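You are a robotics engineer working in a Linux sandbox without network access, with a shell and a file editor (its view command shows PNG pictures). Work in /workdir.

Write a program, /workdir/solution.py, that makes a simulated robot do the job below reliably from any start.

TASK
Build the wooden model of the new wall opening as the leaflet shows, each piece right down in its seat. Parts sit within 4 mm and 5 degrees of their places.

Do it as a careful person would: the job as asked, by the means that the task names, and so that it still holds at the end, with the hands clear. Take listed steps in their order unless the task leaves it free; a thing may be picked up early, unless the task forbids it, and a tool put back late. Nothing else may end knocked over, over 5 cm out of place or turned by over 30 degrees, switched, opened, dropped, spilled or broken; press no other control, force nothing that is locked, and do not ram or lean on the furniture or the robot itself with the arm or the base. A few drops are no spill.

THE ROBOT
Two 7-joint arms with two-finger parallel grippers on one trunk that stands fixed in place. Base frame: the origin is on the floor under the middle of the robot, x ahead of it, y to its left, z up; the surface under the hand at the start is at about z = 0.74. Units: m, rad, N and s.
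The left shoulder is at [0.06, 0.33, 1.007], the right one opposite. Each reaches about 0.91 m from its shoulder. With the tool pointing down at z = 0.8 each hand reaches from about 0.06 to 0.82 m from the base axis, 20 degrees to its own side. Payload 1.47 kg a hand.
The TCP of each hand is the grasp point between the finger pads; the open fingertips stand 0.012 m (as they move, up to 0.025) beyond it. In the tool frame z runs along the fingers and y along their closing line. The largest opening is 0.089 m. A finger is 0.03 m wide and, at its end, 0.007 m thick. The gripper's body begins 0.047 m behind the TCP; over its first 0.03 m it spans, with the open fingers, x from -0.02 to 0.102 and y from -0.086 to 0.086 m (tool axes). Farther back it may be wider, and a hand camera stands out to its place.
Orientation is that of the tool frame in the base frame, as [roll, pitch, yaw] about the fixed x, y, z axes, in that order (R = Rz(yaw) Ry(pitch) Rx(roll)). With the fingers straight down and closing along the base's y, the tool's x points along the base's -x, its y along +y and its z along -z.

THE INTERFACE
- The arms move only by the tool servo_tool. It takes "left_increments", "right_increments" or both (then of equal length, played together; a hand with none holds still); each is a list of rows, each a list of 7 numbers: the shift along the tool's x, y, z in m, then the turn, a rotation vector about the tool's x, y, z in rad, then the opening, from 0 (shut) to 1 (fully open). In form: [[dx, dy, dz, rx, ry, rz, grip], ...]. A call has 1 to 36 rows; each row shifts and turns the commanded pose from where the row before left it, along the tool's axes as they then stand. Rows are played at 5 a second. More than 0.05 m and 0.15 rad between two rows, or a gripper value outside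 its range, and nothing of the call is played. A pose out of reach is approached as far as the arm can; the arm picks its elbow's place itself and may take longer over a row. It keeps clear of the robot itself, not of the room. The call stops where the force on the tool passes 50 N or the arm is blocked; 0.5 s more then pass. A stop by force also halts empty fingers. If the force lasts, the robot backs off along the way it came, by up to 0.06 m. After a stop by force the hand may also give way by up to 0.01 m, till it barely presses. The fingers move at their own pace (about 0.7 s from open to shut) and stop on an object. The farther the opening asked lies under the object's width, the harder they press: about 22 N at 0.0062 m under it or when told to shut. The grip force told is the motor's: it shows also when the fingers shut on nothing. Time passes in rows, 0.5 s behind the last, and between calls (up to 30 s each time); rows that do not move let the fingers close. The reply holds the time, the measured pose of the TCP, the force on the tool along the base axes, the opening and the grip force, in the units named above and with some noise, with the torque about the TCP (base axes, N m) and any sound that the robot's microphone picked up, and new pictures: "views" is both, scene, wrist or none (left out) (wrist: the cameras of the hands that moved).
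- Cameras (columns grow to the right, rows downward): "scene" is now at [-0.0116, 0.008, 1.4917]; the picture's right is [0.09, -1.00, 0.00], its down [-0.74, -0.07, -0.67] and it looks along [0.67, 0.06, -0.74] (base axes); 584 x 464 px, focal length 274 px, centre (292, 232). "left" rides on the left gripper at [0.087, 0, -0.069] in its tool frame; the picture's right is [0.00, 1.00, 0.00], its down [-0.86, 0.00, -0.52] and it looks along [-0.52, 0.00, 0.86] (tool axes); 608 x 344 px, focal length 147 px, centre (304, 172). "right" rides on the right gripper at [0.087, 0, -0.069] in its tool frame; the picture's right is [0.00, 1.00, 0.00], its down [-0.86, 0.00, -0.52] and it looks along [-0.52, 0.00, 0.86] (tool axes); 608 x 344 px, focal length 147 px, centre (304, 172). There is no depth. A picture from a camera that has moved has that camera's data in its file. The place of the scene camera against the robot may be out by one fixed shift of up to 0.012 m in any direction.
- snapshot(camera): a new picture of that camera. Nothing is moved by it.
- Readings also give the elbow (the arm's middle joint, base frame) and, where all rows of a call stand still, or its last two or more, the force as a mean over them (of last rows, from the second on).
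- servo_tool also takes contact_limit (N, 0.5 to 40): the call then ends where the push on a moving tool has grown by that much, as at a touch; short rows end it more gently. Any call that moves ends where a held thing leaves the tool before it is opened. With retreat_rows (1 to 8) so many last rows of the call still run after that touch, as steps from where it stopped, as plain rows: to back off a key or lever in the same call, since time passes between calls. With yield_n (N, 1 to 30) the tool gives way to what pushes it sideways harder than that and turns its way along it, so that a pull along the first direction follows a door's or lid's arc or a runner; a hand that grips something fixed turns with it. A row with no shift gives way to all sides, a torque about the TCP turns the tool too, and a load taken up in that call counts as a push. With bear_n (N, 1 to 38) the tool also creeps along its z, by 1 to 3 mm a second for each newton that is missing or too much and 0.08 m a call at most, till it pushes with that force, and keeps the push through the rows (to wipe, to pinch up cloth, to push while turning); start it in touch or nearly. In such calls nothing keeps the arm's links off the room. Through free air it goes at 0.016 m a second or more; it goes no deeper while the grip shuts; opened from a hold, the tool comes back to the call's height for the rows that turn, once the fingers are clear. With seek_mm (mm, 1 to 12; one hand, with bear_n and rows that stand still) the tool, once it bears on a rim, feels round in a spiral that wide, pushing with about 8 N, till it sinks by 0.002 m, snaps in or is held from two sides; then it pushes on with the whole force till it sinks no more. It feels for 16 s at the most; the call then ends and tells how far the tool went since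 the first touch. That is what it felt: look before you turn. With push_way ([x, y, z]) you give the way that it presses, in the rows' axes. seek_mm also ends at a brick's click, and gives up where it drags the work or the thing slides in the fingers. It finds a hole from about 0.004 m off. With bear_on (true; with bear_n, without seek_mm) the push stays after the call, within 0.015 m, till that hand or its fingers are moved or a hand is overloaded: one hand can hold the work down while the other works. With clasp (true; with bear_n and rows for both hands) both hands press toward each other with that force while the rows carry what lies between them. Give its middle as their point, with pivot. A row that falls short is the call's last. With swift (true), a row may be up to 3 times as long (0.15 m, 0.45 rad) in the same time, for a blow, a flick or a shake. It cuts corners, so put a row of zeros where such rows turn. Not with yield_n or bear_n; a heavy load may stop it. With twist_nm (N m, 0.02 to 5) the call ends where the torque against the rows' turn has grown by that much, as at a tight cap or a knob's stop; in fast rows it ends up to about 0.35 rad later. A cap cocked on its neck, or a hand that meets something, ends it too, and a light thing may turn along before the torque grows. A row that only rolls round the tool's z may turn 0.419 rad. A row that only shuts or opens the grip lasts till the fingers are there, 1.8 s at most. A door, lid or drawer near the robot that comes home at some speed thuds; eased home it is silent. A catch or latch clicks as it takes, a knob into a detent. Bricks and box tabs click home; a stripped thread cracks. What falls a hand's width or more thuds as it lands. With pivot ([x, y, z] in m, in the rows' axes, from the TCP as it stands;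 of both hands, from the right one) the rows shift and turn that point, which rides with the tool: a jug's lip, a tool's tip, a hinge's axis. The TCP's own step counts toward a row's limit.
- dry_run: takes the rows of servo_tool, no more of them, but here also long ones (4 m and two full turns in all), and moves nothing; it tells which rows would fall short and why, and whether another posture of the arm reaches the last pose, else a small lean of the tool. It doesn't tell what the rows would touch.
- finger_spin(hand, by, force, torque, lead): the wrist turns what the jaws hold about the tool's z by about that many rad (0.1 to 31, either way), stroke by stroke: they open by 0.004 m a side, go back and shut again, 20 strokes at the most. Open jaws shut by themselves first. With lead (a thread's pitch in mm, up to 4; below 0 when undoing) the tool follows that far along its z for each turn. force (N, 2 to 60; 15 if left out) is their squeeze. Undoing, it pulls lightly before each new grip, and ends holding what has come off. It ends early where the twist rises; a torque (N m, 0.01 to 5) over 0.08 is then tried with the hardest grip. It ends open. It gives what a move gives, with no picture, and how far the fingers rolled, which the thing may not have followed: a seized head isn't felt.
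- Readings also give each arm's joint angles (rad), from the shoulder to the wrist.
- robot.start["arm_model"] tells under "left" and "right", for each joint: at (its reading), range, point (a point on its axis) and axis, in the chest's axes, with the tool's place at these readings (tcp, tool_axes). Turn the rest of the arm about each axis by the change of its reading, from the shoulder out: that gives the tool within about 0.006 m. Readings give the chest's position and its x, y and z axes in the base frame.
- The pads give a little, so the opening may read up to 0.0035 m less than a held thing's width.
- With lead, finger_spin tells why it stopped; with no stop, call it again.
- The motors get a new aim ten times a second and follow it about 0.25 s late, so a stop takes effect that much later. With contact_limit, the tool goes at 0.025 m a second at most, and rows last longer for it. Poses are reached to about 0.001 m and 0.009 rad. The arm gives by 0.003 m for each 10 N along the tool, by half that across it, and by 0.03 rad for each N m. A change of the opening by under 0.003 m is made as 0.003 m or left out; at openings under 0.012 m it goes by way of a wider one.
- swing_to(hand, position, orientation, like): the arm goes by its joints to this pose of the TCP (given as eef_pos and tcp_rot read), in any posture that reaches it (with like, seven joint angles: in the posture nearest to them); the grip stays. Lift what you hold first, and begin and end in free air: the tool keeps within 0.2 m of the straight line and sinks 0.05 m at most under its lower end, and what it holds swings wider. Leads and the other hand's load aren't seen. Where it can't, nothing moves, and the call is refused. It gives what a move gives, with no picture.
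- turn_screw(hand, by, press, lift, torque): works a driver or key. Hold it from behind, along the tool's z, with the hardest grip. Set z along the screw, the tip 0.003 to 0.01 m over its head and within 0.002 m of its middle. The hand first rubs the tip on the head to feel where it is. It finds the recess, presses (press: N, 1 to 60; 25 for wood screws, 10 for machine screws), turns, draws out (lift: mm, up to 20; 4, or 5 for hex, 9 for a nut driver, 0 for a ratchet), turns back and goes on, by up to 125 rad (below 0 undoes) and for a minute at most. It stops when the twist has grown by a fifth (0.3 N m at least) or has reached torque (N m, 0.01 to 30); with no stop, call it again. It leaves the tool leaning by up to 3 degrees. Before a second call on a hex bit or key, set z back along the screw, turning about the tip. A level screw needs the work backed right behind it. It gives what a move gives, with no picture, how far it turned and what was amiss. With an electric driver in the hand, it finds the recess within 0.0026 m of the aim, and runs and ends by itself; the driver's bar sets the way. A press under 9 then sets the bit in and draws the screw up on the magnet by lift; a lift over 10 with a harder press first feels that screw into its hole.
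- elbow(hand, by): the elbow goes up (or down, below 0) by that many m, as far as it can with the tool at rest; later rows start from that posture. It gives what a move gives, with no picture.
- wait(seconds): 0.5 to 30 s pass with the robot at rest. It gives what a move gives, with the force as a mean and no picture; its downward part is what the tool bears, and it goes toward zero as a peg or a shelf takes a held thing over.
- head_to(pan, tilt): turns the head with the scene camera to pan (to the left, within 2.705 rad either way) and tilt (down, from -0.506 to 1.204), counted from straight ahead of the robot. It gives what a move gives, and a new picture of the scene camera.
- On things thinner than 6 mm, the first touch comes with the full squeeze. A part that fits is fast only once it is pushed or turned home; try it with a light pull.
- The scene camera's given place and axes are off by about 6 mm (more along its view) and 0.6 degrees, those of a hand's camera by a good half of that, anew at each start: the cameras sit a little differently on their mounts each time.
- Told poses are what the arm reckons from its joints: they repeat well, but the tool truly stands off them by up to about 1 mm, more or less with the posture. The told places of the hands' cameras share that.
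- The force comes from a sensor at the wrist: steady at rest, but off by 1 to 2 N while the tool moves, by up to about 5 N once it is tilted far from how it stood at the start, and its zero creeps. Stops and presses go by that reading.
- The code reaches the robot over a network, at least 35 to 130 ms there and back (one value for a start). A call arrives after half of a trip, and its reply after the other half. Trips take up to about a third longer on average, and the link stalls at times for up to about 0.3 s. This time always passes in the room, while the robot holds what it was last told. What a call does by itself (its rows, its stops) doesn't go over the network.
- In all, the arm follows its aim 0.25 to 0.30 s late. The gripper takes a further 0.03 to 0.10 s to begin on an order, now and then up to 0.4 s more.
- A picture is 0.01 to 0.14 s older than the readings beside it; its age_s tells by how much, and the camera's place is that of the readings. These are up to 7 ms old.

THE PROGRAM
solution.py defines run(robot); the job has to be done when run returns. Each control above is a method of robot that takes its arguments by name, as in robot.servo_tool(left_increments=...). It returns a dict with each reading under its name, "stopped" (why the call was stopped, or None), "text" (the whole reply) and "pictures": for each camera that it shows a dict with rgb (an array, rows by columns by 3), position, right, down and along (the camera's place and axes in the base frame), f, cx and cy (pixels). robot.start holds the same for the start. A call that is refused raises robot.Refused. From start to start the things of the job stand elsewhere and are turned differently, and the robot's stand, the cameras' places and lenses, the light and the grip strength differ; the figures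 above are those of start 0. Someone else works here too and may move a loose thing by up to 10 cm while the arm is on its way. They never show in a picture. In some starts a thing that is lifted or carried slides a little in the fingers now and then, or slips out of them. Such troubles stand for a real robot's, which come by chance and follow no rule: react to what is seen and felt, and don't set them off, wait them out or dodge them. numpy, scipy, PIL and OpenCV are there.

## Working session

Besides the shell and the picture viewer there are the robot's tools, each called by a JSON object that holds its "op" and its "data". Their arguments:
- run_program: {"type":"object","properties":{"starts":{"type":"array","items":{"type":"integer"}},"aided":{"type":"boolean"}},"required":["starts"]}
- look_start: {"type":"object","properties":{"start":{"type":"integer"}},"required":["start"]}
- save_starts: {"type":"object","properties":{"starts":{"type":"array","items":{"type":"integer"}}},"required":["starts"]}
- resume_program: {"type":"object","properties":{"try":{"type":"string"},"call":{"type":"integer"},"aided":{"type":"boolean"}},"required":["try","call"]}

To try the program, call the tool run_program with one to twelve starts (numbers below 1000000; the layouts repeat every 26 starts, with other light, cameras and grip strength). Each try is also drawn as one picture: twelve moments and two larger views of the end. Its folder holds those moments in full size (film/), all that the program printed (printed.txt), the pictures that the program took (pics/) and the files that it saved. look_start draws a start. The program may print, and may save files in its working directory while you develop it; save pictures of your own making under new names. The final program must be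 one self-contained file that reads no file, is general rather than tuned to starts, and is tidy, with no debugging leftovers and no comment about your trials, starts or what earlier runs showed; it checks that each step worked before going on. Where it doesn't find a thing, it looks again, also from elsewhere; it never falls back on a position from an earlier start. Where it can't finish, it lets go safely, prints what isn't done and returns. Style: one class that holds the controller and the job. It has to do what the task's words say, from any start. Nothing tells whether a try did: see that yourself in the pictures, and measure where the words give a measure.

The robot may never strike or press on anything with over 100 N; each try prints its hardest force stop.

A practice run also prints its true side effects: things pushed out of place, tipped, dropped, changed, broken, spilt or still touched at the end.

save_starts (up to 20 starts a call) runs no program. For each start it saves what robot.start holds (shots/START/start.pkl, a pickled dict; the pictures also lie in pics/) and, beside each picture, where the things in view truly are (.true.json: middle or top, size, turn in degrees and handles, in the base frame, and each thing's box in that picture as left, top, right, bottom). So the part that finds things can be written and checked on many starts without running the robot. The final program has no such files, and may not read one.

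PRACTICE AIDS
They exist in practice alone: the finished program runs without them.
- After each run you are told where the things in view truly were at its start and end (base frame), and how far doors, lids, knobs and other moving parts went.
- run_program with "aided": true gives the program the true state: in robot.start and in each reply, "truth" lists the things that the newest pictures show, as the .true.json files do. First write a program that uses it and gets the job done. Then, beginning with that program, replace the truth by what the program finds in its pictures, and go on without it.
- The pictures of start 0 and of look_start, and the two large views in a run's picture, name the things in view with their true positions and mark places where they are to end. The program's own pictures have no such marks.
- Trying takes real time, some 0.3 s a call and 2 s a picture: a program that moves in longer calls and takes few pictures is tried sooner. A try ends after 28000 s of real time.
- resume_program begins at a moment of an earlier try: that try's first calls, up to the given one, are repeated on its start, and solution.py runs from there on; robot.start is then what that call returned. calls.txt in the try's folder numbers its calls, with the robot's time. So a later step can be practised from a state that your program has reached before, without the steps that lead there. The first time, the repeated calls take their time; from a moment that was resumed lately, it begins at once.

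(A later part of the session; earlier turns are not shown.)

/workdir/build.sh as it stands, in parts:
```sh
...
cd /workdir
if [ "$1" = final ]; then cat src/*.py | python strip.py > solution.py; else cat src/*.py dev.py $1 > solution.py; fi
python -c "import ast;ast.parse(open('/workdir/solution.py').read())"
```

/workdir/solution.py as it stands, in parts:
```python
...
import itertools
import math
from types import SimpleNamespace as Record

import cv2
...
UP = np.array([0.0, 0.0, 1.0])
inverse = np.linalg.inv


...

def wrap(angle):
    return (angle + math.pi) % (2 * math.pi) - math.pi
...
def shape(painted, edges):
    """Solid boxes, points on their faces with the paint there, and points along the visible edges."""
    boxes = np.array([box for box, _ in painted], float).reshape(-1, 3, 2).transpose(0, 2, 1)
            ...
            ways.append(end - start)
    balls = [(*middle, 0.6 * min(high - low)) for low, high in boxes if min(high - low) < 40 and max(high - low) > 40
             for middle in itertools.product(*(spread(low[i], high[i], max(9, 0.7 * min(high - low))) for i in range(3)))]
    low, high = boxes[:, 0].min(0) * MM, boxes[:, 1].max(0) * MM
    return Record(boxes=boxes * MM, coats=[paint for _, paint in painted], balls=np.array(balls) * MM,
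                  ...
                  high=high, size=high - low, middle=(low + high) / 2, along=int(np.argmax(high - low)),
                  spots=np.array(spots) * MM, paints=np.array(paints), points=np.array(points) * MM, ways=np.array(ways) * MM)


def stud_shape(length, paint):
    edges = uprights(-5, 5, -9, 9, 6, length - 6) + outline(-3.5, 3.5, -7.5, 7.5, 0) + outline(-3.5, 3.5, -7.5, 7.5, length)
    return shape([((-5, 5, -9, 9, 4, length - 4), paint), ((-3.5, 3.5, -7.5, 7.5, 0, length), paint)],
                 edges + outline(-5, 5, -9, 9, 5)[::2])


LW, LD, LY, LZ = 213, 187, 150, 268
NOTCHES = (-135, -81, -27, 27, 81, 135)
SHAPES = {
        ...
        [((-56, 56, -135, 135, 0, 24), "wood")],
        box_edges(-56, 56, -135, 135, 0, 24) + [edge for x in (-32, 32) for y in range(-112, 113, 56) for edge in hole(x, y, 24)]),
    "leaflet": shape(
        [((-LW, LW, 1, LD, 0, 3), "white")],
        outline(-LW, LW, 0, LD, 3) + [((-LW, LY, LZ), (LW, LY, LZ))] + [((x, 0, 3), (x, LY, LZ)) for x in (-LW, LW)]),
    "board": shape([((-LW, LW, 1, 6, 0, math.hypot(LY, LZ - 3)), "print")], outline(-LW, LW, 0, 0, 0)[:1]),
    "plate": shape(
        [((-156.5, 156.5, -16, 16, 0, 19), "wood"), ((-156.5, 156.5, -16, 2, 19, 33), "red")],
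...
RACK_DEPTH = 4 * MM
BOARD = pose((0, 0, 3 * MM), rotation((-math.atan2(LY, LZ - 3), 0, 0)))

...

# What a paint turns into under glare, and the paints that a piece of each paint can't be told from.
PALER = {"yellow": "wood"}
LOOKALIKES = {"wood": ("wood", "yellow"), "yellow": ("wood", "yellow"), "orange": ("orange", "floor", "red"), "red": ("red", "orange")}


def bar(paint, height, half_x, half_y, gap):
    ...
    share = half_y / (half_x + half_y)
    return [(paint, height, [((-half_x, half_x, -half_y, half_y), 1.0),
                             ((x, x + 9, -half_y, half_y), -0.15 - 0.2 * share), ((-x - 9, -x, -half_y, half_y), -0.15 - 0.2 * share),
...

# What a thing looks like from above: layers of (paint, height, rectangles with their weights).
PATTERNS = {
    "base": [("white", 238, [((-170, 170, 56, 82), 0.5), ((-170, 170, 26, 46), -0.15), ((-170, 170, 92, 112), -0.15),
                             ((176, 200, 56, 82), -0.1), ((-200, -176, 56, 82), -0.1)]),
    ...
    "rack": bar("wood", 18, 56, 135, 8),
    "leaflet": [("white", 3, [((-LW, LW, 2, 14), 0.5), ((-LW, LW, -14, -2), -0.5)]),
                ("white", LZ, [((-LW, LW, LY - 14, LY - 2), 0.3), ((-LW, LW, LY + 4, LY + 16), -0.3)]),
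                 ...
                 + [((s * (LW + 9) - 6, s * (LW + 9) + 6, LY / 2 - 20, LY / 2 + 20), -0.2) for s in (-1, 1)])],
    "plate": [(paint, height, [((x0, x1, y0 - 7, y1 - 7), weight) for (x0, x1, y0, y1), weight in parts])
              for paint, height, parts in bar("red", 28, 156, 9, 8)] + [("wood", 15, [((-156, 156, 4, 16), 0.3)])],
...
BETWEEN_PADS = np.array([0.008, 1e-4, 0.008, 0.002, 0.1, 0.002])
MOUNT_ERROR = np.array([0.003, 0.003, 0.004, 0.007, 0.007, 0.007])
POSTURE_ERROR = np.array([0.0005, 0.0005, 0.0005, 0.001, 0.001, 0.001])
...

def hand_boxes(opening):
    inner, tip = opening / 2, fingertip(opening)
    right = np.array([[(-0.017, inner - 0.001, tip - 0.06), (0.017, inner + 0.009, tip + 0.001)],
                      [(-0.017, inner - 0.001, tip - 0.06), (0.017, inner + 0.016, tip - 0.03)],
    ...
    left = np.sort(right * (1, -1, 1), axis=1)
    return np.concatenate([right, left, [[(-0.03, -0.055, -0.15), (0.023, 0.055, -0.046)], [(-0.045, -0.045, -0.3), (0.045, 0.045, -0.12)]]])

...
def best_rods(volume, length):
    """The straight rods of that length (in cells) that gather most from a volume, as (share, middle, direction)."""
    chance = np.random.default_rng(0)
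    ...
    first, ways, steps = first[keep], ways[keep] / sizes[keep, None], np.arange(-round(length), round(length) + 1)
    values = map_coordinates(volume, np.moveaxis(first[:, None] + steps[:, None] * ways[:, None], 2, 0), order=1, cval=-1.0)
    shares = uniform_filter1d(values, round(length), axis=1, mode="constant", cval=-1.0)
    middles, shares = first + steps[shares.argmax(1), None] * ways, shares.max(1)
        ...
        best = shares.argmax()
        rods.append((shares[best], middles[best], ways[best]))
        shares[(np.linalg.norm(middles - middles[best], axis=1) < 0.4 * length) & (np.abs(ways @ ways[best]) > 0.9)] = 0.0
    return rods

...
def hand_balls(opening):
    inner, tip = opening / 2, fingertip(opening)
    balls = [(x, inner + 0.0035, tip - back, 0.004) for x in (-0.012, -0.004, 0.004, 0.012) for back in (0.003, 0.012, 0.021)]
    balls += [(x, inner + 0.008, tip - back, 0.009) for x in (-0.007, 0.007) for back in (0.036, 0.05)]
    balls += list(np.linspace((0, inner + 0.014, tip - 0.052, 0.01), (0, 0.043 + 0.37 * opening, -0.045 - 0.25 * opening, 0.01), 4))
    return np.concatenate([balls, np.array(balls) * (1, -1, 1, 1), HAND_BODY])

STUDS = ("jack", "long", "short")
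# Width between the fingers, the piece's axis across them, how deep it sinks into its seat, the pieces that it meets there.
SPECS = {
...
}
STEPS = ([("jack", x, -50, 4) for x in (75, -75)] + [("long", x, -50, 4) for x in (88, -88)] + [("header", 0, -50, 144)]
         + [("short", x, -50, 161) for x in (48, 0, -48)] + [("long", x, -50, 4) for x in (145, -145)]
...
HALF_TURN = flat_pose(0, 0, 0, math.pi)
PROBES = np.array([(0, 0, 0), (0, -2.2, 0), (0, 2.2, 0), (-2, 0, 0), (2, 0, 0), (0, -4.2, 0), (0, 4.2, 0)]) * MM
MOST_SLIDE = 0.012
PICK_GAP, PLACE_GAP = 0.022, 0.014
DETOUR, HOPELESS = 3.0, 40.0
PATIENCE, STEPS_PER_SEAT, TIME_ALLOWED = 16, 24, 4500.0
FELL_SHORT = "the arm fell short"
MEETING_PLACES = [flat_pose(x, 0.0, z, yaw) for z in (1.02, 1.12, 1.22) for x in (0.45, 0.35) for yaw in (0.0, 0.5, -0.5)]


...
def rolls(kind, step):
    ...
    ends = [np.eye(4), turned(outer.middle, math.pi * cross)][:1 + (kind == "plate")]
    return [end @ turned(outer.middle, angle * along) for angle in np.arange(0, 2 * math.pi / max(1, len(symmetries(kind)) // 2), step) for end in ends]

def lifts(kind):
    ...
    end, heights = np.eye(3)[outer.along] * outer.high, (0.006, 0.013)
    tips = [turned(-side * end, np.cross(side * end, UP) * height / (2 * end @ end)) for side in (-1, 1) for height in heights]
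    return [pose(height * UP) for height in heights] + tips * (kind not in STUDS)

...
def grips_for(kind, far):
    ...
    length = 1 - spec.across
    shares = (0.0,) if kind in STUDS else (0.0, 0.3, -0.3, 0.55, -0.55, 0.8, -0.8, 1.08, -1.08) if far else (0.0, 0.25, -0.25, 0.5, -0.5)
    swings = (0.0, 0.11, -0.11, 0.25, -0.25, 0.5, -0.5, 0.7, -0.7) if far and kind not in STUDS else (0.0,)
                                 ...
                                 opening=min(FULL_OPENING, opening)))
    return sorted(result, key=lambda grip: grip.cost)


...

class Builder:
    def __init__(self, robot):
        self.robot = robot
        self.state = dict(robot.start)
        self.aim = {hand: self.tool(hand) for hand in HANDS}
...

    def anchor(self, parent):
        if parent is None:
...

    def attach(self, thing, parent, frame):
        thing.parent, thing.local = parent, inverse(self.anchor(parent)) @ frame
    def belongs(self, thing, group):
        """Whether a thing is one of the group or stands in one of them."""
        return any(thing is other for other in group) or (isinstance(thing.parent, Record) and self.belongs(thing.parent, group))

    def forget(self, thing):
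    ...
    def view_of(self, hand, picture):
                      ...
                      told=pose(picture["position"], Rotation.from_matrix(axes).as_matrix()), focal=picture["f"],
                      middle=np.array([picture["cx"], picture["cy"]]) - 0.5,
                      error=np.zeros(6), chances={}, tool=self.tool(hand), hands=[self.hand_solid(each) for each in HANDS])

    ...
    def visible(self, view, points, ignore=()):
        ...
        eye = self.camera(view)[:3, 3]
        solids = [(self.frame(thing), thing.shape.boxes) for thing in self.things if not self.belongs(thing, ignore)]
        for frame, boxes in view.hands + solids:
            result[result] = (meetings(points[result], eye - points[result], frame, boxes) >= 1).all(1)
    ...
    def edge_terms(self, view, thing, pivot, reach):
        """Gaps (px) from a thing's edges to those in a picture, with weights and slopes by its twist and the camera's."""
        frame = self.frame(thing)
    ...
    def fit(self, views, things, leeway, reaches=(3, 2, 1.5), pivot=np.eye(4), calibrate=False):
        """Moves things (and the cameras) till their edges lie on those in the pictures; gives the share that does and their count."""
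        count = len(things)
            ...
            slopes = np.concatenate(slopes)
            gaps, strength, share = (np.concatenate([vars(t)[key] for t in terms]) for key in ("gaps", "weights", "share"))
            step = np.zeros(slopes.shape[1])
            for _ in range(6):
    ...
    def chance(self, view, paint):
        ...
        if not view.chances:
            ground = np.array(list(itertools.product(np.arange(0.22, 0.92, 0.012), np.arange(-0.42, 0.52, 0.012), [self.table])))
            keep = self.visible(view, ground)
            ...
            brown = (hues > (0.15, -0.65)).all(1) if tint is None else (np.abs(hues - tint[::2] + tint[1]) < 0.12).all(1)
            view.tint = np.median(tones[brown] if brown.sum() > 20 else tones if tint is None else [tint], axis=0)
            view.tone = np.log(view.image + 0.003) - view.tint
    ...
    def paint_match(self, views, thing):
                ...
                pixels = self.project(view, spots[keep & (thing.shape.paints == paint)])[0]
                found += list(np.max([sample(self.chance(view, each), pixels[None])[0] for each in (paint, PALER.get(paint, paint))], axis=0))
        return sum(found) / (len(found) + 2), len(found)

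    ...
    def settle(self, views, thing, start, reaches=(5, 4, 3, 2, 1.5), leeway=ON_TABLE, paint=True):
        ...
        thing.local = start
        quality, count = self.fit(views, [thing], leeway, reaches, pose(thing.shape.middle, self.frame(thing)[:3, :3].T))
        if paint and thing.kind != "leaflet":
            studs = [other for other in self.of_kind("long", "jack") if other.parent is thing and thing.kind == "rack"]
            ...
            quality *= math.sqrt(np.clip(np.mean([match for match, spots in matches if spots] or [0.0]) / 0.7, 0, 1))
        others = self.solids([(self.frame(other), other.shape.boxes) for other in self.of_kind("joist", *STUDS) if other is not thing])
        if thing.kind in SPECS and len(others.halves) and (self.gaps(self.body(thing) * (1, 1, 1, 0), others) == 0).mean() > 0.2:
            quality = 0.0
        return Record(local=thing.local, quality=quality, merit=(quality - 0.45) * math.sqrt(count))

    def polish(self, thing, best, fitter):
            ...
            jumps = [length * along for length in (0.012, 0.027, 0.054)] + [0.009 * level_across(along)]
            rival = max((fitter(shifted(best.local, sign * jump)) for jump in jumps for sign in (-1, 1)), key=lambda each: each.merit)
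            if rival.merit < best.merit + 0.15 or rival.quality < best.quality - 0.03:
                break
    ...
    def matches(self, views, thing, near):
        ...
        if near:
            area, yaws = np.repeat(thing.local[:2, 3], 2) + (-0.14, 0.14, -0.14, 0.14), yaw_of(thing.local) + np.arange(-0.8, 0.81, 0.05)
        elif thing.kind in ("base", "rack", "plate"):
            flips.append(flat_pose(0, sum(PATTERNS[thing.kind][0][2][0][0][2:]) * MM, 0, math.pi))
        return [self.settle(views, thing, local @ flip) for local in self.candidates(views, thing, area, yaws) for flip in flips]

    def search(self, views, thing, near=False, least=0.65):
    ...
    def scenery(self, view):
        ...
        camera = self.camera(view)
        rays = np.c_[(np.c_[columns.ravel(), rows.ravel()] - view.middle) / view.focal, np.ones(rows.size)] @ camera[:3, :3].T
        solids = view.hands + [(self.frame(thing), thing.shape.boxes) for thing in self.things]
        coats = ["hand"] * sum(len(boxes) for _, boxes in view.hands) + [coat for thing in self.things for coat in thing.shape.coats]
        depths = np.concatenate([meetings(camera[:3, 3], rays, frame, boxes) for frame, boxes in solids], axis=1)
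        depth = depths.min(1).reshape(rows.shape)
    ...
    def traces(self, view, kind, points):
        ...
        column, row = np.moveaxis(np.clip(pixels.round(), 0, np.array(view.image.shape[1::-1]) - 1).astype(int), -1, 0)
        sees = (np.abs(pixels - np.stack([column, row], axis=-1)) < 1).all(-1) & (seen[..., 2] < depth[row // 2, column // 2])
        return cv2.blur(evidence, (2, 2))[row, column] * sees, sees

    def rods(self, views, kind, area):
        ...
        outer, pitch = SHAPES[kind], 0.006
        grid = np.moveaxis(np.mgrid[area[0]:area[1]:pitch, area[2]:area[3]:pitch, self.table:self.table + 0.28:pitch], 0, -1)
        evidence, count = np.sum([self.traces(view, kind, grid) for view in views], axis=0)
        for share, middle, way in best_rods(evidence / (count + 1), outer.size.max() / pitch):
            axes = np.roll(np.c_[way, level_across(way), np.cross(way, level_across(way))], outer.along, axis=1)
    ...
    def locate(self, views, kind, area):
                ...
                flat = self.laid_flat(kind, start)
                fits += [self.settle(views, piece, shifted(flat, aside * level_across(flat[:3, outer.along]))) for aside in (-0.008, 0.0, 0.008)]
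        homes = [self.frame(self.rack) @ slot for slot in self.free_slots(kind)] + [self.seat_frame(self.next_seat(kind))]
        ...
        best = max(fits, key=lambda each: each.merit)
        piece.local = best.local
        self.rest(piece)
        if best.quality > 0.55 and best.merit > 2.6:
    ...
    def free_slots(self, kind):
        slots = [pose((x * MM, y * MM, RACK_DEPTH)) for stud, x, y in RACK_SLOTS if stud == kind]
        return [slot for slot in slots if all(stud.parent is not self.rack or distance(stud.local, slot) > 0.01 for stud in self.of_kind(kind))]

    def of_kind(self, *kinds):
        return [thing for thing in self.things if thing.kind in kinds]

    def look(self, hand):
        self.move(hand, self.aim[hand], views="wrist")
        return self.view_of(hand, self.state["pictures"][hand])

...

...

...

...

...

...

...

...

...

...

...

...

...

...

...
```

```bash
cd /workdir && mkdir -p v/pre && cp src/*.py v/pre/ && cat > v/e.py <<'E'
from ed import *
# ---------------- shapes
sub('b','''    balls = [(*middle, 0.6 * min(high - low)) for low, high in boxes if min(high - low) < 40 and max(high - low) > 40
             for middle in itertools.product(*(spread(low[i], high[i], max(9, 0.7 * min(high - low))) for i in range(3)))]
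''','''    balls = []
    for low, high in boxes:
        thickness = min(high - low)
        if thickness < 40 < max(high - low):
            grid = [spread(low[i], high[i], max(9, 0.7 * thickness)) for i in range(3)]
            balls += [(*middle, 0.6 * thickness) for middle in itertools.product(*grid)]
''')
sub('b','''                  spots=np.array(spots) * MM, paints=np.array(paints), points=np.array(points) * MM, ways=np.array(ways) * MM)''',
'''                  spots=np.array(spots) * MM, paints=np.array(paints),
                  points=np.array(points) * MM, ways=np.array(ways) * MM)''')
sub('b','''"""Solid boxes, points on their faces with the paint there, and points along the visible edges."""''',
'''"""Solid boxes, balls that fill them, spots on their faces with the paint there, and points along the edges."""''')
sub('b','''    edges = uprights(-5, 5, -9, 9, 6, length - 6) + outline(-3.5, 3.5, -7.5, 7.5, 0) + outline(-3.5, 3.5, -7.5, 7.5, length)
    return shape([((-5, 5, -9, 9, 4, length - 4), paint), ((-3.5, 3.5, -7.5, 7.5, 0, length), paint)],
                 edges + outline(-5, 5, -9, 9, 5)[::2])
''','''    shaft, tip = (-5, 5, -9, 9), (-3.5, 3.5, -7.5, 7.5)
    edges = uprights(*shaft, 6, length - 6) + outline(*tip, 0) + outline(*tip, length) + outline(*shaft, 5)[::2]
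    return shape([((*shaft, 4, length - 4), paint), ((*tip, 0, length), paint)], edges)
''')
sub('b','LW, LD, LY, LZ = 213, 187, 150, 268\n','''# The leaflet leans on a stand: half its width, the depth of its foot, and how far back and up its top edge is.
SHEET, FOOT, LEAN, TOP = 213, 187, 150, 268
''')
sub('b','''        box_edges(-56, 56, -135, 135, 0, 24) + [edge for x in (-32, 32) for y in range(-112, 113, 56) for edge in hole(x, y, 24)]),''',
'''        box_edges(-56, 56, -135, 135, 0, 24)
        + [edge for x in (-32, 32) for y in range(-112, 113, 56) for edge in hole(x, y, 24)]),''')
cut('b','        [((-LW, LW, 1, LD','    "plate": shape(','''        [((-SHEET, SHEET, 1, FOOT, 0, 3), "white")],
        outline(-SHEET, SHEET, 0, FOOT, 3) + [((-SHEET, LEAN, TOP), (SHEET, LEAN, TOP))]
        + [((x, 0, 3), (x, LEAN, TOP)) for x in (-SHEET, SHEET)]),
    "board": shape(
        [((-SHEET, SHEET, 1, 6, 0, math.hypot(LEAN, TOP - 3)), "print")], outline(-SHEET, SHEET, 0, 0, 0)[:1]),
''')
sub('b','-math.atan2(LY, LZ - 3)','-math.atan2(LEAN, TOP - 3)')
sub('b','''}


# What a paint turns''','''}
# What a paint turns''')
sub('b','''LOOKALIKES = {"wood": ("wood", "yellow"), "yellow": ("wood", "yellow"), "orange": ("orange", "floor", "red"), "red": ("red", "orange")}''',
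'''LOOKALIKES = {"wood": ("wood", "yellow"), "yellow": ("wood", "yellow"),
              "orange": ("orange", "floor", "red"), "red": ("red", "orange")}''')
cut('b','''    return [(paint, height, [((-half_x, half_x, -half_y, half_y), 1.0),''','''

# What a thing looks like from above''','''    beside, beyond = -0.15 - 0.2 * share, -0.35 + 0.2 * share
    return [(paint, height, [((-half_x, half_x, -half_y, half_y), 1.0),
                             ((x, x + 9, -half_y, half_y), beside), ((-x - 9, -x, -half_y, half_y), beside),
                             ((-half_x, half_x, y, y + 9), beyond), ((-half_x, half_x, -y - 9, -y), beyond)])]
''')
cut('b','''    "leaflet": [("white", 3,''','''    "plate": [(paint''','''    "leaflet": [("white", 3, [((-SHEET, SHEET, 2, 14), 0.5), ((-SHEET, SHEET, -14, -2), -0.5)]),
                ("white", TOP, [((-SHEET, SHEET, LEAN - 14, LEAN - 2), 0.3),
                                ((-SHEET, SHEET, LEAN + 4, LEAN + 16), -0.3)]),
                ("white", TOP / 2, [((side * x - 6, side * x + 6, LEAN / 2 - 20, LEAN / 2 + 20), weight)
                                    for x, weight in ((SHEET - 7, 0.2), (SHEET + 9, -0.2)) for side in (-1, 1)])],
''')
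sub('b','''    return np.concatenate([right, left, [[(-0.03, -0.055, -0.15), (0.023, 0.055, -0.046)], [(-0.045, -0.045, -0.3), (0.045, 0.045, -0.12)]]])''',
'''    body = [[(-0.03, -0.055, -0.15), (0.023, 0.055, -0.046)], [(-0.045, -0.045, -0.3), (0.045, 0.045, -0.12)]]
    return np.concatenate([right, left, body])''')
sub('b','''def hand_boxes(opening):
''','''def hand_boxes(opening):
    """The fingers and the gripper's body as boxes in the tool frame."""
''')
sub('b','''    values = map_coordinates(volume, np.moveaxis(first[:, None] + steps[:, None] * ways[:, None], 2, 0), order=1, cval=-1.0)
''','''    lines = first[:, None] + steps[:, None] * ways[:, None]
    values = map_coordinates(volume, np.moveaxis(lines, 2, 0), order=1, cval=-1.0)
''')
sub('b','''        shares[(np.linalg.norm(middles - middles[best], axis=1) < 0.4 * length) & (np.abs(ways @ ways[best]) > 0.9)] = 0.0
''','''        close = np.linalg.norm(middles - middles[best], axis=1) < 0.4 * length
        shares[close & (np.abs(ways @ ways[best]) > 0.9)] = 0.0
''')
sub('b','''    balls = [(x, inner + 0.0035, tip - back, 0.004) for x in (-0.012, -0.004, 0.004, 0.012) for back in (0.003, 0.012, 0.021)]
''','''    balls = [(x, inner + 0.0035, tip - back, 0.004)
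             for x in (-0.012, -0.004, 0.004, 0.012) for back in (0.003, 0.012, 0.021)]
''')
sub('b','''    balls += list(np.linspace((0, inner + 0.014, tip - 0.052, 0.01), (0, 0.043 + 0.37 * opening, -0.045 - 0.25 * opening, 0.01), 4))
''','''    knuckle = (0, 0.043 + 0.37 * opening, -0.045 - 0.25 * opening, 0.01)
    balls += list(np.linspace((0, inner + 0.014, tip - 0.052, 0.01), knuckle, 4))
''')
sub('b','''# Width between the fingers, the piece's axis across them, how deep it sinks into its seat, the pieces that it meets there.''',
'''# Width between the fingers, the piece's axis across them, how deep it sinks into its seat, what it meets there.''')
sub('b','''STEPS = ([''','''# The leaflet's steps in their order: each piece with its seat in the model's frame.
STEPS = ([''')
sub('b','''PROBES = np.array''','''# Where a piece is tried around its seat, and how far it may have slid down between the pads.
PROBES = np.array''')
sub('b','''PICK_GAP, PLACE_GAP = 0.022, 0.014
DETOUR, HOPELESS = 3.0, 40.0
PATIENCE, STEPS_PER_SEAT, TIME_ALLOWED = 16, 24, 4500.0
''','''# How much wider than a piece the fingers open to take it and to let it go.
PICK_GAP, PLACE_GAP = 0.022, 0.014
# What the planner charges for an extra move of a thing, and for a seat that can't be served.
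DETOUR, HOPELESS = 3.0, 40.0
# When to give up: after so many troubles, so many moves for one seat, or so many seconds.
PATIENCE, STEPS_PER_SEAT, TIME_ALLOWED = 16, 24, 4500.0
''')
sub('b','''MEETING_PLACES = [flat_pose(x, 0.0, z, yaw) for z in (1.02, 1.12, 1.22) for x in (0.45, 0.35) for yaw in (0.0, 0.5, -0.5)]''',
'''MEETING_PLACES = [flat_pose(x, 0.0, z, yaw)
                  for z in (1.02, 1.12, 1.22) for x in (0.45, 0.35) for yaw in (0.0, 0.5, -0.5)]''')
sub('b','''    return [end @ turned(outer.middle, angle * along) for angle in np.arange(0, 2 * math.pi / max(1, len(symmetries(kind)) // 2), step) for end in ends]''',
'''    angles = np.arange(0, 2 * math.pi / max(1, len(symmetries(kind)) // 2), step)
    return [end @ turned(outer.middle, angle * along) for angle in angles for end in ends]''')
sub('b','''    tips = [turned(-side * end, np.cross(side * end, UP) * height / (2 * end @ end)) for side in (-1, 1) for height in heights]''',
'''    tips = [turned(-side * end, np.cross(side * end, UP) * height / (2 * end @ end))
            for side in (-1, 1) for height in heights]''')
cut('b','''    shares = (0.0,) if kind in STUDS else''','''    return sorted(result, key=lambda grip''','''    shares, swings, tilts = (0.0,), (0.0,), np.arange(0.0, 0.95 if far else 0.75, 0.1)
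    if kind not in STUDS and far:
        shares = (0.0, 0.3, -0.3, 0.55, -0.55, 0.8, -0.8, 1.08, -1.08)
        swings = (0.0, 0.11, -0.11, 0.25, -0.25, 0.5, -0.5, 0.7, -0.7)
    elif kind not in STUDS:
        shares = (0.0, 0.25, -0.25, 0.5, -0.5)
    result = []
    for flip, share, tilt, swing in itertools.product((0, 1), shares, tilts, swings):
        if swing and tilt < 0.35:
            continue
        position = np.zeros(3)
        position[length] = share * size[length]
        lowest = 0.003 + 0.0245 * math.cos(tilt) + 0.016 * math.sin(tilt)
        position[2] = size[2] - 0.012 * (kind != "short") if kind in STUDS else lowest
        tool = tool_pose(position, (length / 2 + flip) * math.pi, tilt)
        pads = apply(tool, (0.0, 0.0, 0.02)) * (1, 1, 0)
        if kind in STUDS or abs(pads[length]) < min(0.115, size[length] - 0.008):
            gap = PLACE_GAP if 0 < abs(swing) < 0.3 else PICK_GAP
            opening = (spec.width + 0.045 * abs(math.sin(swing))) / math.cos(swing) + gap
            onto_ledge = kind == "plate" and swing * (1 - 2 * flip) < -0.3
            cost = 4 * (tilt - 0.25) ** 2 + 12 * abs(position[length]) + 3 * abs(swing) + 2 * onto_ledge
            result.append(Record(cost=cost, tool=tool, proper=True, width=spec.width,
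                                 swing=turned(pads, (0.0, 0.0, swing)), opening=min(FULL_OPENING, opening)))
''')
# ---------------- seeing
sub('c','''class Builder:
''','''class Builder:
    """Finds the things with the hands' cameras, plans who takes what, and seats the pieces one after another."""

''')
sub('c','''        return any(thing is other for other in group) or (isinstance(thing.parent, Record) and self.belongs(thing.parent, group))
''','''        if any(thing is other for other in group):
            return True
        return isinstance(thing.parent, Record) and self.belongs(thing.parent, group)
''')
sub('c','''                      middle=np.array([picture["cx"], picture["cy"]]) - 0.5,
                      error=np.zeros(6), chances={}, tool=self.tool(hand), hands=[self.hand_solid(each) for each in HANDS])''',
'''                      middle=np.array([picture["cx"], picture["cy"]]) - 0.5, error=np.zeros(6), chances={},
                      hands=[self.hand_solid(each) for each in HANDS])''')
sub('c','''"""Gaps (px) from a thing's edges to those in a picture, with weights and slopes by its twist and the camera's."""''',
'''"""Gaps (px) from a thing's edges to a picture's, with weights and slopes by its twist and the camera's."""''')
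sub('c','''"""Moves things (and the cameras) till their edges lie on those in the pictures; gives the share that does and their count."""''',
'''"""Moves things (and cameras) till their edges lie on the pictures'; gives the share that does, and of how many."""'''.replace("gives the share that does, and of how many","gives what share does, of how many"))
sub('c','''            gaps, strength, share = (np.concatenate([vars(t)[key] for t in terms]) for key in ("gaps", "weights", "share"))
''','''            gaps, strength, share = np.concatenate([(term.gaps, term.weights, term.share) for term in terms], axis=1)
''')
cut('c','''            ground = np.array(list(itertools.product(np.arange(0.22''','''            view.tint = np.median''','''            ground = np.mgrid[0.22:0.92:0.012, -0.42:0.52:0.012].reshape(2, -1).T
            ground = np.c_[ground, np.full(len(ground), self.table)]
            keep = self.visible(view, ground)
            pixels = self.project(view, ground[keep] if keep.any() else ground)[0]
            tones = sample(np.log(view.image + 0.003), pixels[None])[0]
            hues, tint = tones[:, ::2] - tones[:, 1:2], self.tint.get(view.hand)
            brown = (hues > (0.15, -0.65) if tint is None else np.abs(hues - tint[::2] + tint[1]) < 0.12).all(1)
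''')
sub('c','''                found += list(np.max([sample(self.chance(view, each), pixels[None])[0] for each in (paint, PALER.get(paint, paint))], axis=0))
''','''                looks = (paint, PALER.get(paint, paint))
                found += list(np.max([sample(self.chance(view, each), pixels[None])[0] for each in looks], axis=0))
''')
sub('c','''        quality, count = self.fit(views, [thing], leeway, reaches, pose(thing.shape.middle, self.frame(thing)[:3, :3].T))
''','''        pivot = pose(thing.shape.middle, self.frame(thing)[:3, :3].T)
        quality, count = self.fit(views, [thing], leeway, reaches, pivot)
''')
cut('c','''        others = self.solids([(self.frame(other), other.shape.boxes) for other in self.of_kind("joist"''','''        return Record(local=thing.local, quality''','''        others = [other for other in self.of_kind("joist", *STUDS) if other is not thing]
        if thing.kind in SPECS and others:
            inside = self.gaps(self.body(thing) * (1, 1, 1, 0), self.solids(self.boxes_of(others))) == 0
            quality *= inside.mean() <= 0.2
''')
sub('c','''            rival = max((fitter(shifted(best.local, sign * jump)) for jump in jumps for sign in (-1, 1)), key=lambda each: each.merit)
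''','''            rival = max((fitter(shifted(best.local, sign * jump)) for jump in jumps for sign in (-1, 1)), key=MERIT)
''')
sub('c','''            area, yaws = np.repeat(thing.local[:2, 3], 2) + (-0.14, 0.14, -0.14, 0.14), yaw_of(thing.local) + np.arange(-0.8, 0.81, 0.05)
''','''            area, yaws = around(thing.local[:2, 3], 0.14), yaw_of(thing.local) + np.arange(-0.8, 0.81, 0.05)
''')
sub('c','''        return [self.settle(views, thing, local @ flip) for local in self.candidates(views, thing, area, yaws) for flip in flips]
''','''        places = self.candidates(views, thing, area, yaws)
        return [self.settle(views, thing, local @ flip) for local in places for flip in flips]
''')
cut('c','''        rays = np.c_[(np.c_[columns.ravel()''','''        depths = np.concatenate([meetings''','''        slopes = (np.c_[columns.ravel(), rows.ravel()] - view.middle) / view.focal
        rays = np.c_[slopes, np.ones(rows.size)] @ camera[:3, :3].T
        solids = view.hands + self.boxes_of(self.things)
        coats = ["hand"] * sum(len(boxes) for _, boxes in view.hands)
        coats += [coat for thing in self.things for coat in thing.shape.coats]
''')
sub('c','''        solids = [(self.frame(thing), thing.shape.boxes) for thing in self.things if not self.belongs(thing, ignore)]
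''','''        solids = self.boxes_of(thing for thing in self.things if not self.belongs(thing, ignore))
''')
sub('c','''        sees = (np.abs(pixels - np.stack([column, row], axis=-1)) < 1).all(-1) & (seen[..., 2] < depth[row // 2, column // 2])
''','''        in_picture = (np.abs(pixels - np.stack([column, row], axis=-1)) < 1).all(-1)
        sees = in_picture & (seen[..., 2] < depth[row // 2, column // 2])
''')
sub('c','''        grid = np.moveaxis(np.mgrid[area[0]:area[1]:pitch, area[2]:area[3]:pitch, self.table:self.table + 0.28:pitch], 0, -1)
''','''        grid = np.mgrid[area[0]:area[1]:pitch, area[2]:area[3]:pitch, self.table:self.table + 0.28:pitch]
        grid = np.moveaxis(grid, 0, -1)
''')
sub('c','for share, middle, way in best_rods(','for middle, way in best_rods(')
sub('c','self.note("rod", share, ','self.note("rod", ')
sub('b','rods.append((shares[best], middles[best], ways[best]))','rods.append((middles[best], ways[best]))')
sub('b','as (share, middle, direction)','as (middle, direction)')
cut('c','''                fits += [self.settle(views, piece, shifted(flat, aside''','''        piece.local = best.local
        self.rest''','''                across = level_across(flat[:3, outer.along])
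                fits += [self.settle(views, piece, shifted(flat, aside * across)) for aside in (-0.008, 0.0, 0.008)]
        fitter = functools.partial(self.settle_anyhow, views, piece)
        # A piece may never have left the rack, or may have fallen into its seat.
        homes = [self.frame(self.rack) @ slot for slot in self.free_slots(kind)]
        homes = [fitter(raised(home, -self.table)) for home in homes + [self.seat_frame(self.next_seat(kind))]]
        fits = [self.polish(piece, fit, fitter) for fit in sorted(fits + homes, key=MERIT, reverse=True)[:3]]
        fits += [Record(local=home.local, quality=home.quality, merit=home.merit + 1.5) for home in homes]
        best = max(fits, key=MERIT)
''')
sub('c','''        return [slot for slot in slots if all(stud.parent is not self.rack or distance(stud.local, slot) > 0.01 for stud in self.of_kind(kind))]
''','''        racked = [stud.local for stud in self.of_kind(kind) if stud.parent is self.rack]
        return [slot for slot in slots if all(distance(local, slot) > 0.01 for local in racked)]
''')
sub('c','''    def of_kind(self, *kinds):
        return [thing for thing in self.things if thing.kind in kinds]

''','')
sub('c','''    def anchor(self, parent):''','''    def of_kind(self, *kinds):
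        return [thing for thing in self.things if thing.kind in kinds]

    def anchor(self, parent):''')
sub('c','''    def attach(self, thing''','''    def boxes_of(self, things):
        return [(self.frame(thing), thing.shape.boxes) for thing in things]

    def attach(self, thing''')
sub('c','''        return self.view_of(hand, self.state["pictures"][hand])
''','''        return self.view_of(hand, self.state["pictures"][hand])

''')
sub('a','''import math
from types''','''import math
from operator import attrgetter
from types''')
sub('a','''inverse = np.linalg.inv
''','''COST, MERIT = attrgetter("cost"), attrgetter("merit")
inverse = np.linalg.inv
''')
sub('a','''def wrap(angle):''','''def around(point, half):
    """The square area (x0, x1, y0, y1) round a point."""
    return np.repeat(point[:2], 2) + (-half, half, -half, half)


def wrap(angle):''')
# ---------------- moving
sub('d','''        return Record(turns=backs[:, :3, :3].reshape(-1, 3).T, shifts=backs[:, :3, 3] - boxes.mean(1), halves=(boxes[:, 1] - boxes[:, 0]) / 2)''',
'''        return Record(turns=backs[:, :3, :3].reshape(-1, 3).T, shifts=backs[:, :3, 3] - boxes.mean(1),
                      halves=(boxes[:, 1] - boxes[:, 0]) / 2)''')
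cut('d','''        return self.solids([(self.frame(thing), thing.shape.boxes) for thing in self.things
''','''
    def gaps''','''        things = [thing for thing in self.things
                  if not self.belongs(thing, ignore) and (thing.parent not in HANDS or thing.parent in hands)]
        return self.solids(self.boxes_of(things) + [self.hand_solid(hand) for hand in hands])
''')
sub('d','''        inside = np.abs((balls[:, :3] @ obstacles.turns).reshape(len(balls), -1, 3) + obstacles.shifts) - obstacles.halves
        return np.sqrt((np.maximum(inside, 0) ** 2).sum(2).min(1, initial=1.0)) - balls[:, 3]
''','''        offsets = (balls[:, :3] @ obstacles.turns).reshape(len(balls), -1, 3) + obstacles.shifts
        outside = np.maximum(np.abs(offsets) - obstacles.halves, 0)
        return np.sqrt((outside ** 2).sum(2).min(1, initial=1.0)) - balls[:, 3]
''')
sub('d','''        return np.concatenate([carried(tool, balls) for tool in tools] + [self.posture(hand, tool).balls for tool in tools])
''','''        forearms = [self.posture(hand, tool).balls for tool in tools]
        return np.concatenate([carried(tool, balls) for tool in tools] + forearms)
''')
sub('d','''            self.aim[hand] = poses[min(first + 36, len(rows))]
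            if not stopped and (distance(self.aim[hand], self.tool(hand)) > 0.012 or angle_between(self.aim[hand], self.tool(hand)) > 0.08):
''','''            self.aim[hand] = aim = poses[min(first + 36, len(rows))]
            if not stopped and (distance(aim, self.tool(hand)) > 0.012 or angle_between(aim, self.tool(hand)) > 0.08):
''')
sub('d','''                ends.append([self.within_reach(hand, side, end[2, 3] + chance.uniform(0, 1) ** 2 * (height - end[2, 3])),
                             self.within_reach(hand, side, height)])
''','''                level = end[2, 3] + chance.uniform(0, 1) ** 2 * (height - end[2, 3])
                ends.append([self.within_reach(hand, side, level), self.within_reach(hand, side, height)])
''')
cut('d','''                wanted = min(0.028, *(room''','''                if margin <= best_margin''','''                wanted = min(room - 0.002 + 0.2 * distance(tool, end) for room, end in zip(spare, (start, goal)))
                arm, clearance = self.posture(hand, tool), self.clearance(hand, [tool], balls, obstacles)
                margin = min(margin, clearance - min(0.028, wanted), 0.645 - arm.stretch, (arm.room + 0.01) / 4)
''')
sub('d','''            if self.move(hand, shifted(turned(middle, 0.6 * turn) @ self.aim[hand], 0.7 * miss.mean(0)), contact_limit=6):
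                return
''','''            nudged = shifted(turned(middle, 0.6 * turn) @ self.aim[hand], 0.7 * miss.mean(0))
            if self.move(hand, nudged, contact_limit=6):
                return

''')
sub('d','''    def call(self, control, **arguments):
''','''    def call(self, control, **arguments):
        """Uses a control of the robot, and notices when a piece has left the fingers."""
''')
sub('d','''    def within_reach(self, hand, tool, height):
''','''    def within_reach(self, hand, tool, height):
        """A tool pose moved to that height, and as far towards the shoulder as the arm needs."""
''')
sub('d','''    def best_route(self, hand, goal):
''','''    def best_route(self, hand, goal):
        """The first route that keeps clear of everything, or else the one that comes nearest to that."""
''')
sub('d','''    def use(self, hand):
''','''    def use(self, hand):
        """Makes room for a hand."""
''')
# ---------------- planning
cut('e','''                    if min(self.gaps(carried(raised(tool, height), HAND_BODY)''','''                    break
        return sorted(result''','''                    way_up = [carried(raised(tool, height), HAND_BODY) for height in (-depth, 0.04, 0.08)]
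                    if self.gaps(np.concatenate(way_up), body).min() > 0.004:
                        cost = 100 * (0.012 - depth) + 10 * abs(along) + 2 * (abs(share) == 1)
                        result.append(Record(cost=cost, tool=inverse(frame) @ raised(tool, -depth), proper=False,
                                             width=width, swing=np.eye(4), opening=opening))
''')
cut('e','''        plans = [self.best_transfer(piece, self.seat_frames(seat)) for piece in self.spare''','''                plans.append(Record(cost=DETOUR + cost''','''        goals = self.seat_frames(seat)
        plans = [self.best_transfer(piece, goals) for piece in self.spare(seat.kind)] + [Record(cost=math.inf)]
        for piece in self.spare(seat.kind) if min(plan.cost for plan in plans) > DETOUR else ():
            if seat.kind not in STUDS or self.stray(piece):
                cost = self.best_transfer(piece, [], far=True).cost + self.best_transfer(piece, goals, pick=False).cost
''')
cut('e','''            tools = [raised(frame @ seat.local @ grip.tool, SPECS''','''            cost += 30 * max''','''            entry = raised(frame @ seat.local, SPECS[seat.kind].depth + 0.025)
            stretches = [self.posture(hand, entry @ grip.tool).stretch for grip in grips_for(seat.kind, False)[:6]
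                         for hand in ([nearer] if seat.kind in STUDS else HANDS)]
''')
sub('e','''            cost += min([HOPELESS] + [price + 300 * max(0.0, 0.02 - self.gaps(balls, model).min()) for price, balls in picks])
''','''            prices = [price + 300 * max(0.0, 0.02 - self.gaps(balls, model).min()) for price, balls in picks]
            cost += min([HOPELESS] + prices)
''')
sub('e','''                    cleared = [entry for entry, room in zip(reach, rooms) if room[1:].min() < min(0.02, room[0]) or room[-1] < 0.03]
''','''                    cleared = [entry for entry, room in zip(reach, rooms)
                               if room[1:].min() < min(0.02, room[0]) or room[-1] < 0.03]
''')
sub('e','''        for x, y, yaw in itertools.product(np.arange(0.27, 0.62, 0.04), np.arange(-0.48, 0.52, 0.04), np.arange(4) * math.pi / 4):
''','''        xs, ys = np.arange(0.27, 0.62, 0.04), np.arange(-0.48, 0.52, 0.04)
        for x, y, yaw in itertools.product(xs, ys, np.arange(4) * math.pi / 4):
''')
sub('e','''            onward = self.best_transfer(piece, self.seat_frames(seat)).cost - self.best_transfer(piece, self.seat_frames(seat), pick=False).cost
''','''            goals = self.seat_frames(seat)
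            onward = self.best_transfer(piece, goals).cost - self.best_transfer(piece, goals, pick=False).cost
''')
cut('e','''        """A frame on a bare place, if possible''','''        cost, frame = min(options''','''        """A frame on a bare place, if possible in reach of both hands, to lay a piece down however it is held."""
        x, _, z = piece.local[:3, piece.shape.along]
        tilt, opening = (math.atan2(z, x) + 0.7) % math.pi - 0.7, self.state[hand + "_opening"]
        tool = tool_pose((0.0, 0.0, 0.0), 0.0, min(max(tilt, -0.25), 0.9))
        held, balls = tool @ piece.local, carried(tool, hand_balls(opening))
        lowest = min(apply(held, piece.shape.corners)[:, 2].min(), (balls[:, 2] - balls[:, 3]).min())
        rest = shifted(held, -np.r_[apply(held, piece.shape.middle)[:2], lowest])
        obstacles, options = self.obstacles(), []
        for rank, place in enumerate(self.bare_places(piece, way, rest)):
            for frame in (place @ rest, place @ HALF_TURN @ rest):
                tool = frame @ inverse(piece.local)
                cost = 0.003 * rank + self.stance_cost(hand, tool, (0.0, 0.05, 0.1), opening + PICK_GAP, obstacles)
                options.append((cost + min(2.0, self.strain(OTHER[hand], tool)), frame))
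''')
sub('e','''"""A meeting of the hands in mid-air at which the other one gets a proper grip on a piece that the giver holds so."""''',
'''"""A meeting of the hands in mid-air that gives the other one a proper grip on a piece held at that pose."""''')
sub('e','''            taking = np.concatenate([carried(second @ pose((0.0, 0.0, -back)), hand_balls(grip.opening)) for back in (0.0, 0.025)])
''','''            taking = np.concatenate([carried(second @ pose((0.0, 0.0, -back)), hand_balls(grip.opening))
                                     for back in (0.0, 0.025)])
''')
sub('e','''            side, up = (vector / np.linalg.norm(vector) for vector in ((second[:3, 2] - (0, 0, 1)) * SIDE[giver], -second[:3, 2] - (0, 0, 1)))
''','''            side, up = (second[:3, 2] - (0, 0, 1)) * SIDE[giver], -second[:3, 2] - (0, 0, 1)
            side, up, balls = side / np.linalg.norm(side), up / np.linalg.norm(up), np.concatenate([loaded, taking])
''')
sub('e','self.clearance(giver, [tool], np.concatenate([loaded, taking]), obstacles) > 0.05','self.clearance(giver, [tool], balls, obstacles) > 0.05')
sub('e','''        picks = [Record(cost=grip.cost + self.pick_cost(hand, piece, grip, obstacles), hand=hand, piece=piece, grip=grip)
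                 for grip in self.stray_grips(piece) for hand in HANDS]
''','''        picks = [Record(cost=grip.cost + self.pick_cost(hand, piece, grip, obstacles), hand=hand, piece=piece,
                        grip=grip) for grip in self.stray_grips(piece) for hand in HANDS]
''')
sub('e','''                pick.cost += min(3 * DETOUR, self.plan_handover(pick.hand, piece, inverse(pick.grip.tool), pick.grip.width).cost)
''','''                meeting = self.plan_handover(pick.hand, piece, inverse(pick.grip.tool), pick.grip.width)
                pick.cost += min(3 * DETOUR, meeting.cost)
''')
cut('e','''        obstacles = self.solids([(self.frame(thing), thing.shape.boxes) for thing in self.things if thing is not self.base])''','''                if cost < best.cost:
                    best = Record(cost=cost, hand=hand, grip=inverse''','''        obstacles = self.solids(self.boxes_of(thing for thing in self.things if thing is not self.base))
        leans = itertools.product((0.0, 0.2, 0.4, 0.6), (0.0, 0.15, 0.3, 0.45) if way[1] @ frame[:3, 1] < 0 else (0.0,))
        for along, flip, (tilt, roll) in itertools.product(np.linspace(-0.14, 0.14, 9), (0, 1), leans):
            place = (along, 0.069, 0.238 - (0.005 if roll else 0.018))
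            tool = frame @ tool_pose(place, flip * math.pi, tilt, roll * (1 - 2 * flip))
            strokes = [way[:4]] if roll or abs(along) > 0.08 else [way, way[:len(way) // 2 + 1]]
            for hand, stroke in itertools.product(HANDS, strokes):
                cost = 100 * along ** 2 + tilt + 6 * roll + 2 * (len(stroke) < len(way))
                if cost < best.cost:
                    cost += self.stance_cost(hand, tool, (0.0, 0.03, 0.065), 0.06, obstacles)
                if cost < best.cost:
                    cost += max(self.stance_cost(hand, shifted(tool, shift), (0.0, 0.065), 0.06, obstacles)
                                for shift in stroke[::-2])
''')
sub('e','''            raise Trouble("the model is out of reach")
        return best
''','''            raise Trouble("the model is out of reach")
        return best

''')
# ---------------- job
cut('f','''        return [tool_pose((x, y * side, z), heading * side, tilt) for''','''
    def view_from''','''        stops = ((0.42, 0.27, 1.10, 0.0, 0.54), (0.74, 0.18, 1.10, -0.25, 0.6),
                 (0.56, 0.04, 1.09, -1.9, 0.3), (0.50, 0.14, 1.09, 1.35, 0.3))
        return [tool_pose((x, y * side, z), heading * side, tilt) for x, y, z, heading, tilt in stops]
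''')
sub('f','''            stops.append((hand, self.within_reach(hand, tool_pose((x - 0.04, y, 0.0), self.bearing(hand, (x, y)), 0.55), 1.07)))
''','''            tool = tool_pose((x - 0.04, y, 0.0), self.bearing(hand, (x, y)), 0.55)
            stops.append((hand, self.within_reach(hand, tool, 1.07)))
''')
sub('f','''        self.fit(views, self.of_kind("base", "rack", "plate", "header", "joist"), ON_TABLE, (2, 2, 1.5, 1.5), calibrate=True)
''','''        landmarks = self.of_kind("base", "rack", "plate", "header", "joist")
        self.fit(views, landmarks, ON_TABLE, (2, 2, 1.5, 1.5), calibrate=True)
''')
sub('f','''        return [kind for kind in SPECS for _ in range(sum(seat.kind == kind for seat in self.seats) - len(self.of_kind(kind)))]
''','''        needed = [seat.kind for seat in self.seats]
        return [kind for kind in SPECS for _ in range(needed.count(kind) - len(self.of_kind(kind)))]
''')
sub('f','np.repeat(hint[:2], 2) + (-0.3, 0.3, -0.3, 0.3)','around(hint, 0.3)')
sub('f','np.repeat(place, 2) + (-0.3, 0.3, -0.3, 0.3)','around(place, 0.3)')
sub('f','''        change = min((inverse(frame) @ self.frame(piece) @ turn for turn in symmetries(piece.kind)), key=lambda each: -each.trace())
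''','''        change = max((inverse(frame) @ self.frame(piece) @ turn for turn in symmetries(piece.kind)), key=np.trace)
''')
sub('f','''        if not self.search(views, thing, near=True, least=0.45) and not self.search(views + self.bench_views(), thing, least=0.45):
''','''        if self.search(views, thing, near=True, least=0.45):
            return
        if not self.search(views + self.bench_views(), thing, least=0.45):
''')
sub('f','''        leeway = np.array([5e-4, 5e-4, 3e-4, 0.01, 0.01, 0.02] if piece.kind in STUDS else [0.002, 0.002, 0.001, 0.01, 0.005, 0.01])
        return self.fit(views, [piece], play * leeway)
''','''        return self.fit(views, [piece], play * (IN_HOLE if piece.kind in STUDS else ON_STUDS))
''')
sub('b','''MOUNT_ERROR =''','''IN_HOLE = np.array([5e-4, 5e-4, 3e-4, 0.01, 0.01, 0.02])
ON_STUDS = np.array([0.002, 0.002, 0.001, 0.01, 0.005, 0.01])
MOUNT_ERROR =''')
sub('f','''"""Shows a held piece to the other hand's camera, which sees from the side how it has turned and slid across its length."""''',
'''"""Shows a held piece to the other hand's camera, to see how it has turned and slid across its length."""''')
sub('f','''        slides = [pose((x, 0, z)) @ turned(PADS, (0, turn, 0)) for x in (-0.008, 0.0, 0.008) for z in (0.0, 0.008) for turn in turns]
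''','''        slides = [pose((x, 0, z)) @ turned(PADS, (0, turn, 0))
                  for x in (-0.008, 0.0, 0.008) for z in (0.0, 0.008) for turn in turns]
''')
sub('f','''        fits = [self.settle([view], piece, slide @ before @ way, (4, 3, 2, 1.5), BETWEEN_PADS, paint=False) for slide in slides for way in ways]
''','''        fits = [self.settle([view], piece, slide @ before @ way, (4, 3, 2, 1.5), BETWEEN_PADS, paint=False)
                for slide in slides for way in ways]
''')
sub('f','''            point = piece.shape.high * (0, 0, 1) if piece.kind == "long" else apply(inverse(self.frame(self.base) @ nominal), frame[:3, 3])
''','''            point = piece.shape.high * UP if piece.kind == "long" else apply(inverse(nominal), seat.local[:3, 3])
''')
sub('f','''"""Lowers a piece from a level, this far beside its goal, gently till it has entered; gives the height at which it stops."""''',
'''"""Lowers a piece from a level, this far beside its goal, gently at first; gives the height where it stops."""''')
sub('f','''        sides = [self.within_reach(hand, shifted(tool, offset * tool[:3, 1]), max(tool[2, 3], 1.05)) for offset in (-0.12, 0.12)]
''','''        sides = [self.within_reach(hand, shifted(tool, offset * tool[:3, 1]), max(tool[2, 3], 1.05))
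                 for offset in (-0.12, 0.12)]
''')
sub('f','''            self.aim[hand] = self.tool(hand)
            if self.held(hand):
''','''            self.aim[hand] = self.tool(hand)
            obstacles = self.obstacles(hands=[OTHER[hand]])
            if self.held(hand):
''')
sub('f','self.load_balls(hand), self.obstacles(hands=[OTHER[hand]])) < 0.04:','self.load_balls(hand), obstacles) < 0.04:')
import glob,re
for f in glob.glob('src/*.py'):
    s=open(f).read()
    s=re.sub(r'key=lambda (\w+): \1\.merit\b','key=MERIT',s);s=re.sub(r'key=lambda (\w+): \1\.cost\b','key=COST',s)
    open(f,'w').write(s)
E
PYTHONPATH=. python v/e.py && ./build.sh final && awk 'length($0)>120 {print FNR": "$0}' solution.py; grep -n "view\.tool\|\.tool\b" solution.py | grep -v "self.tool\|grip.tool\|plan.tool"; wc solution.py
```

```text
  1903  12405 103515 solution.py
```

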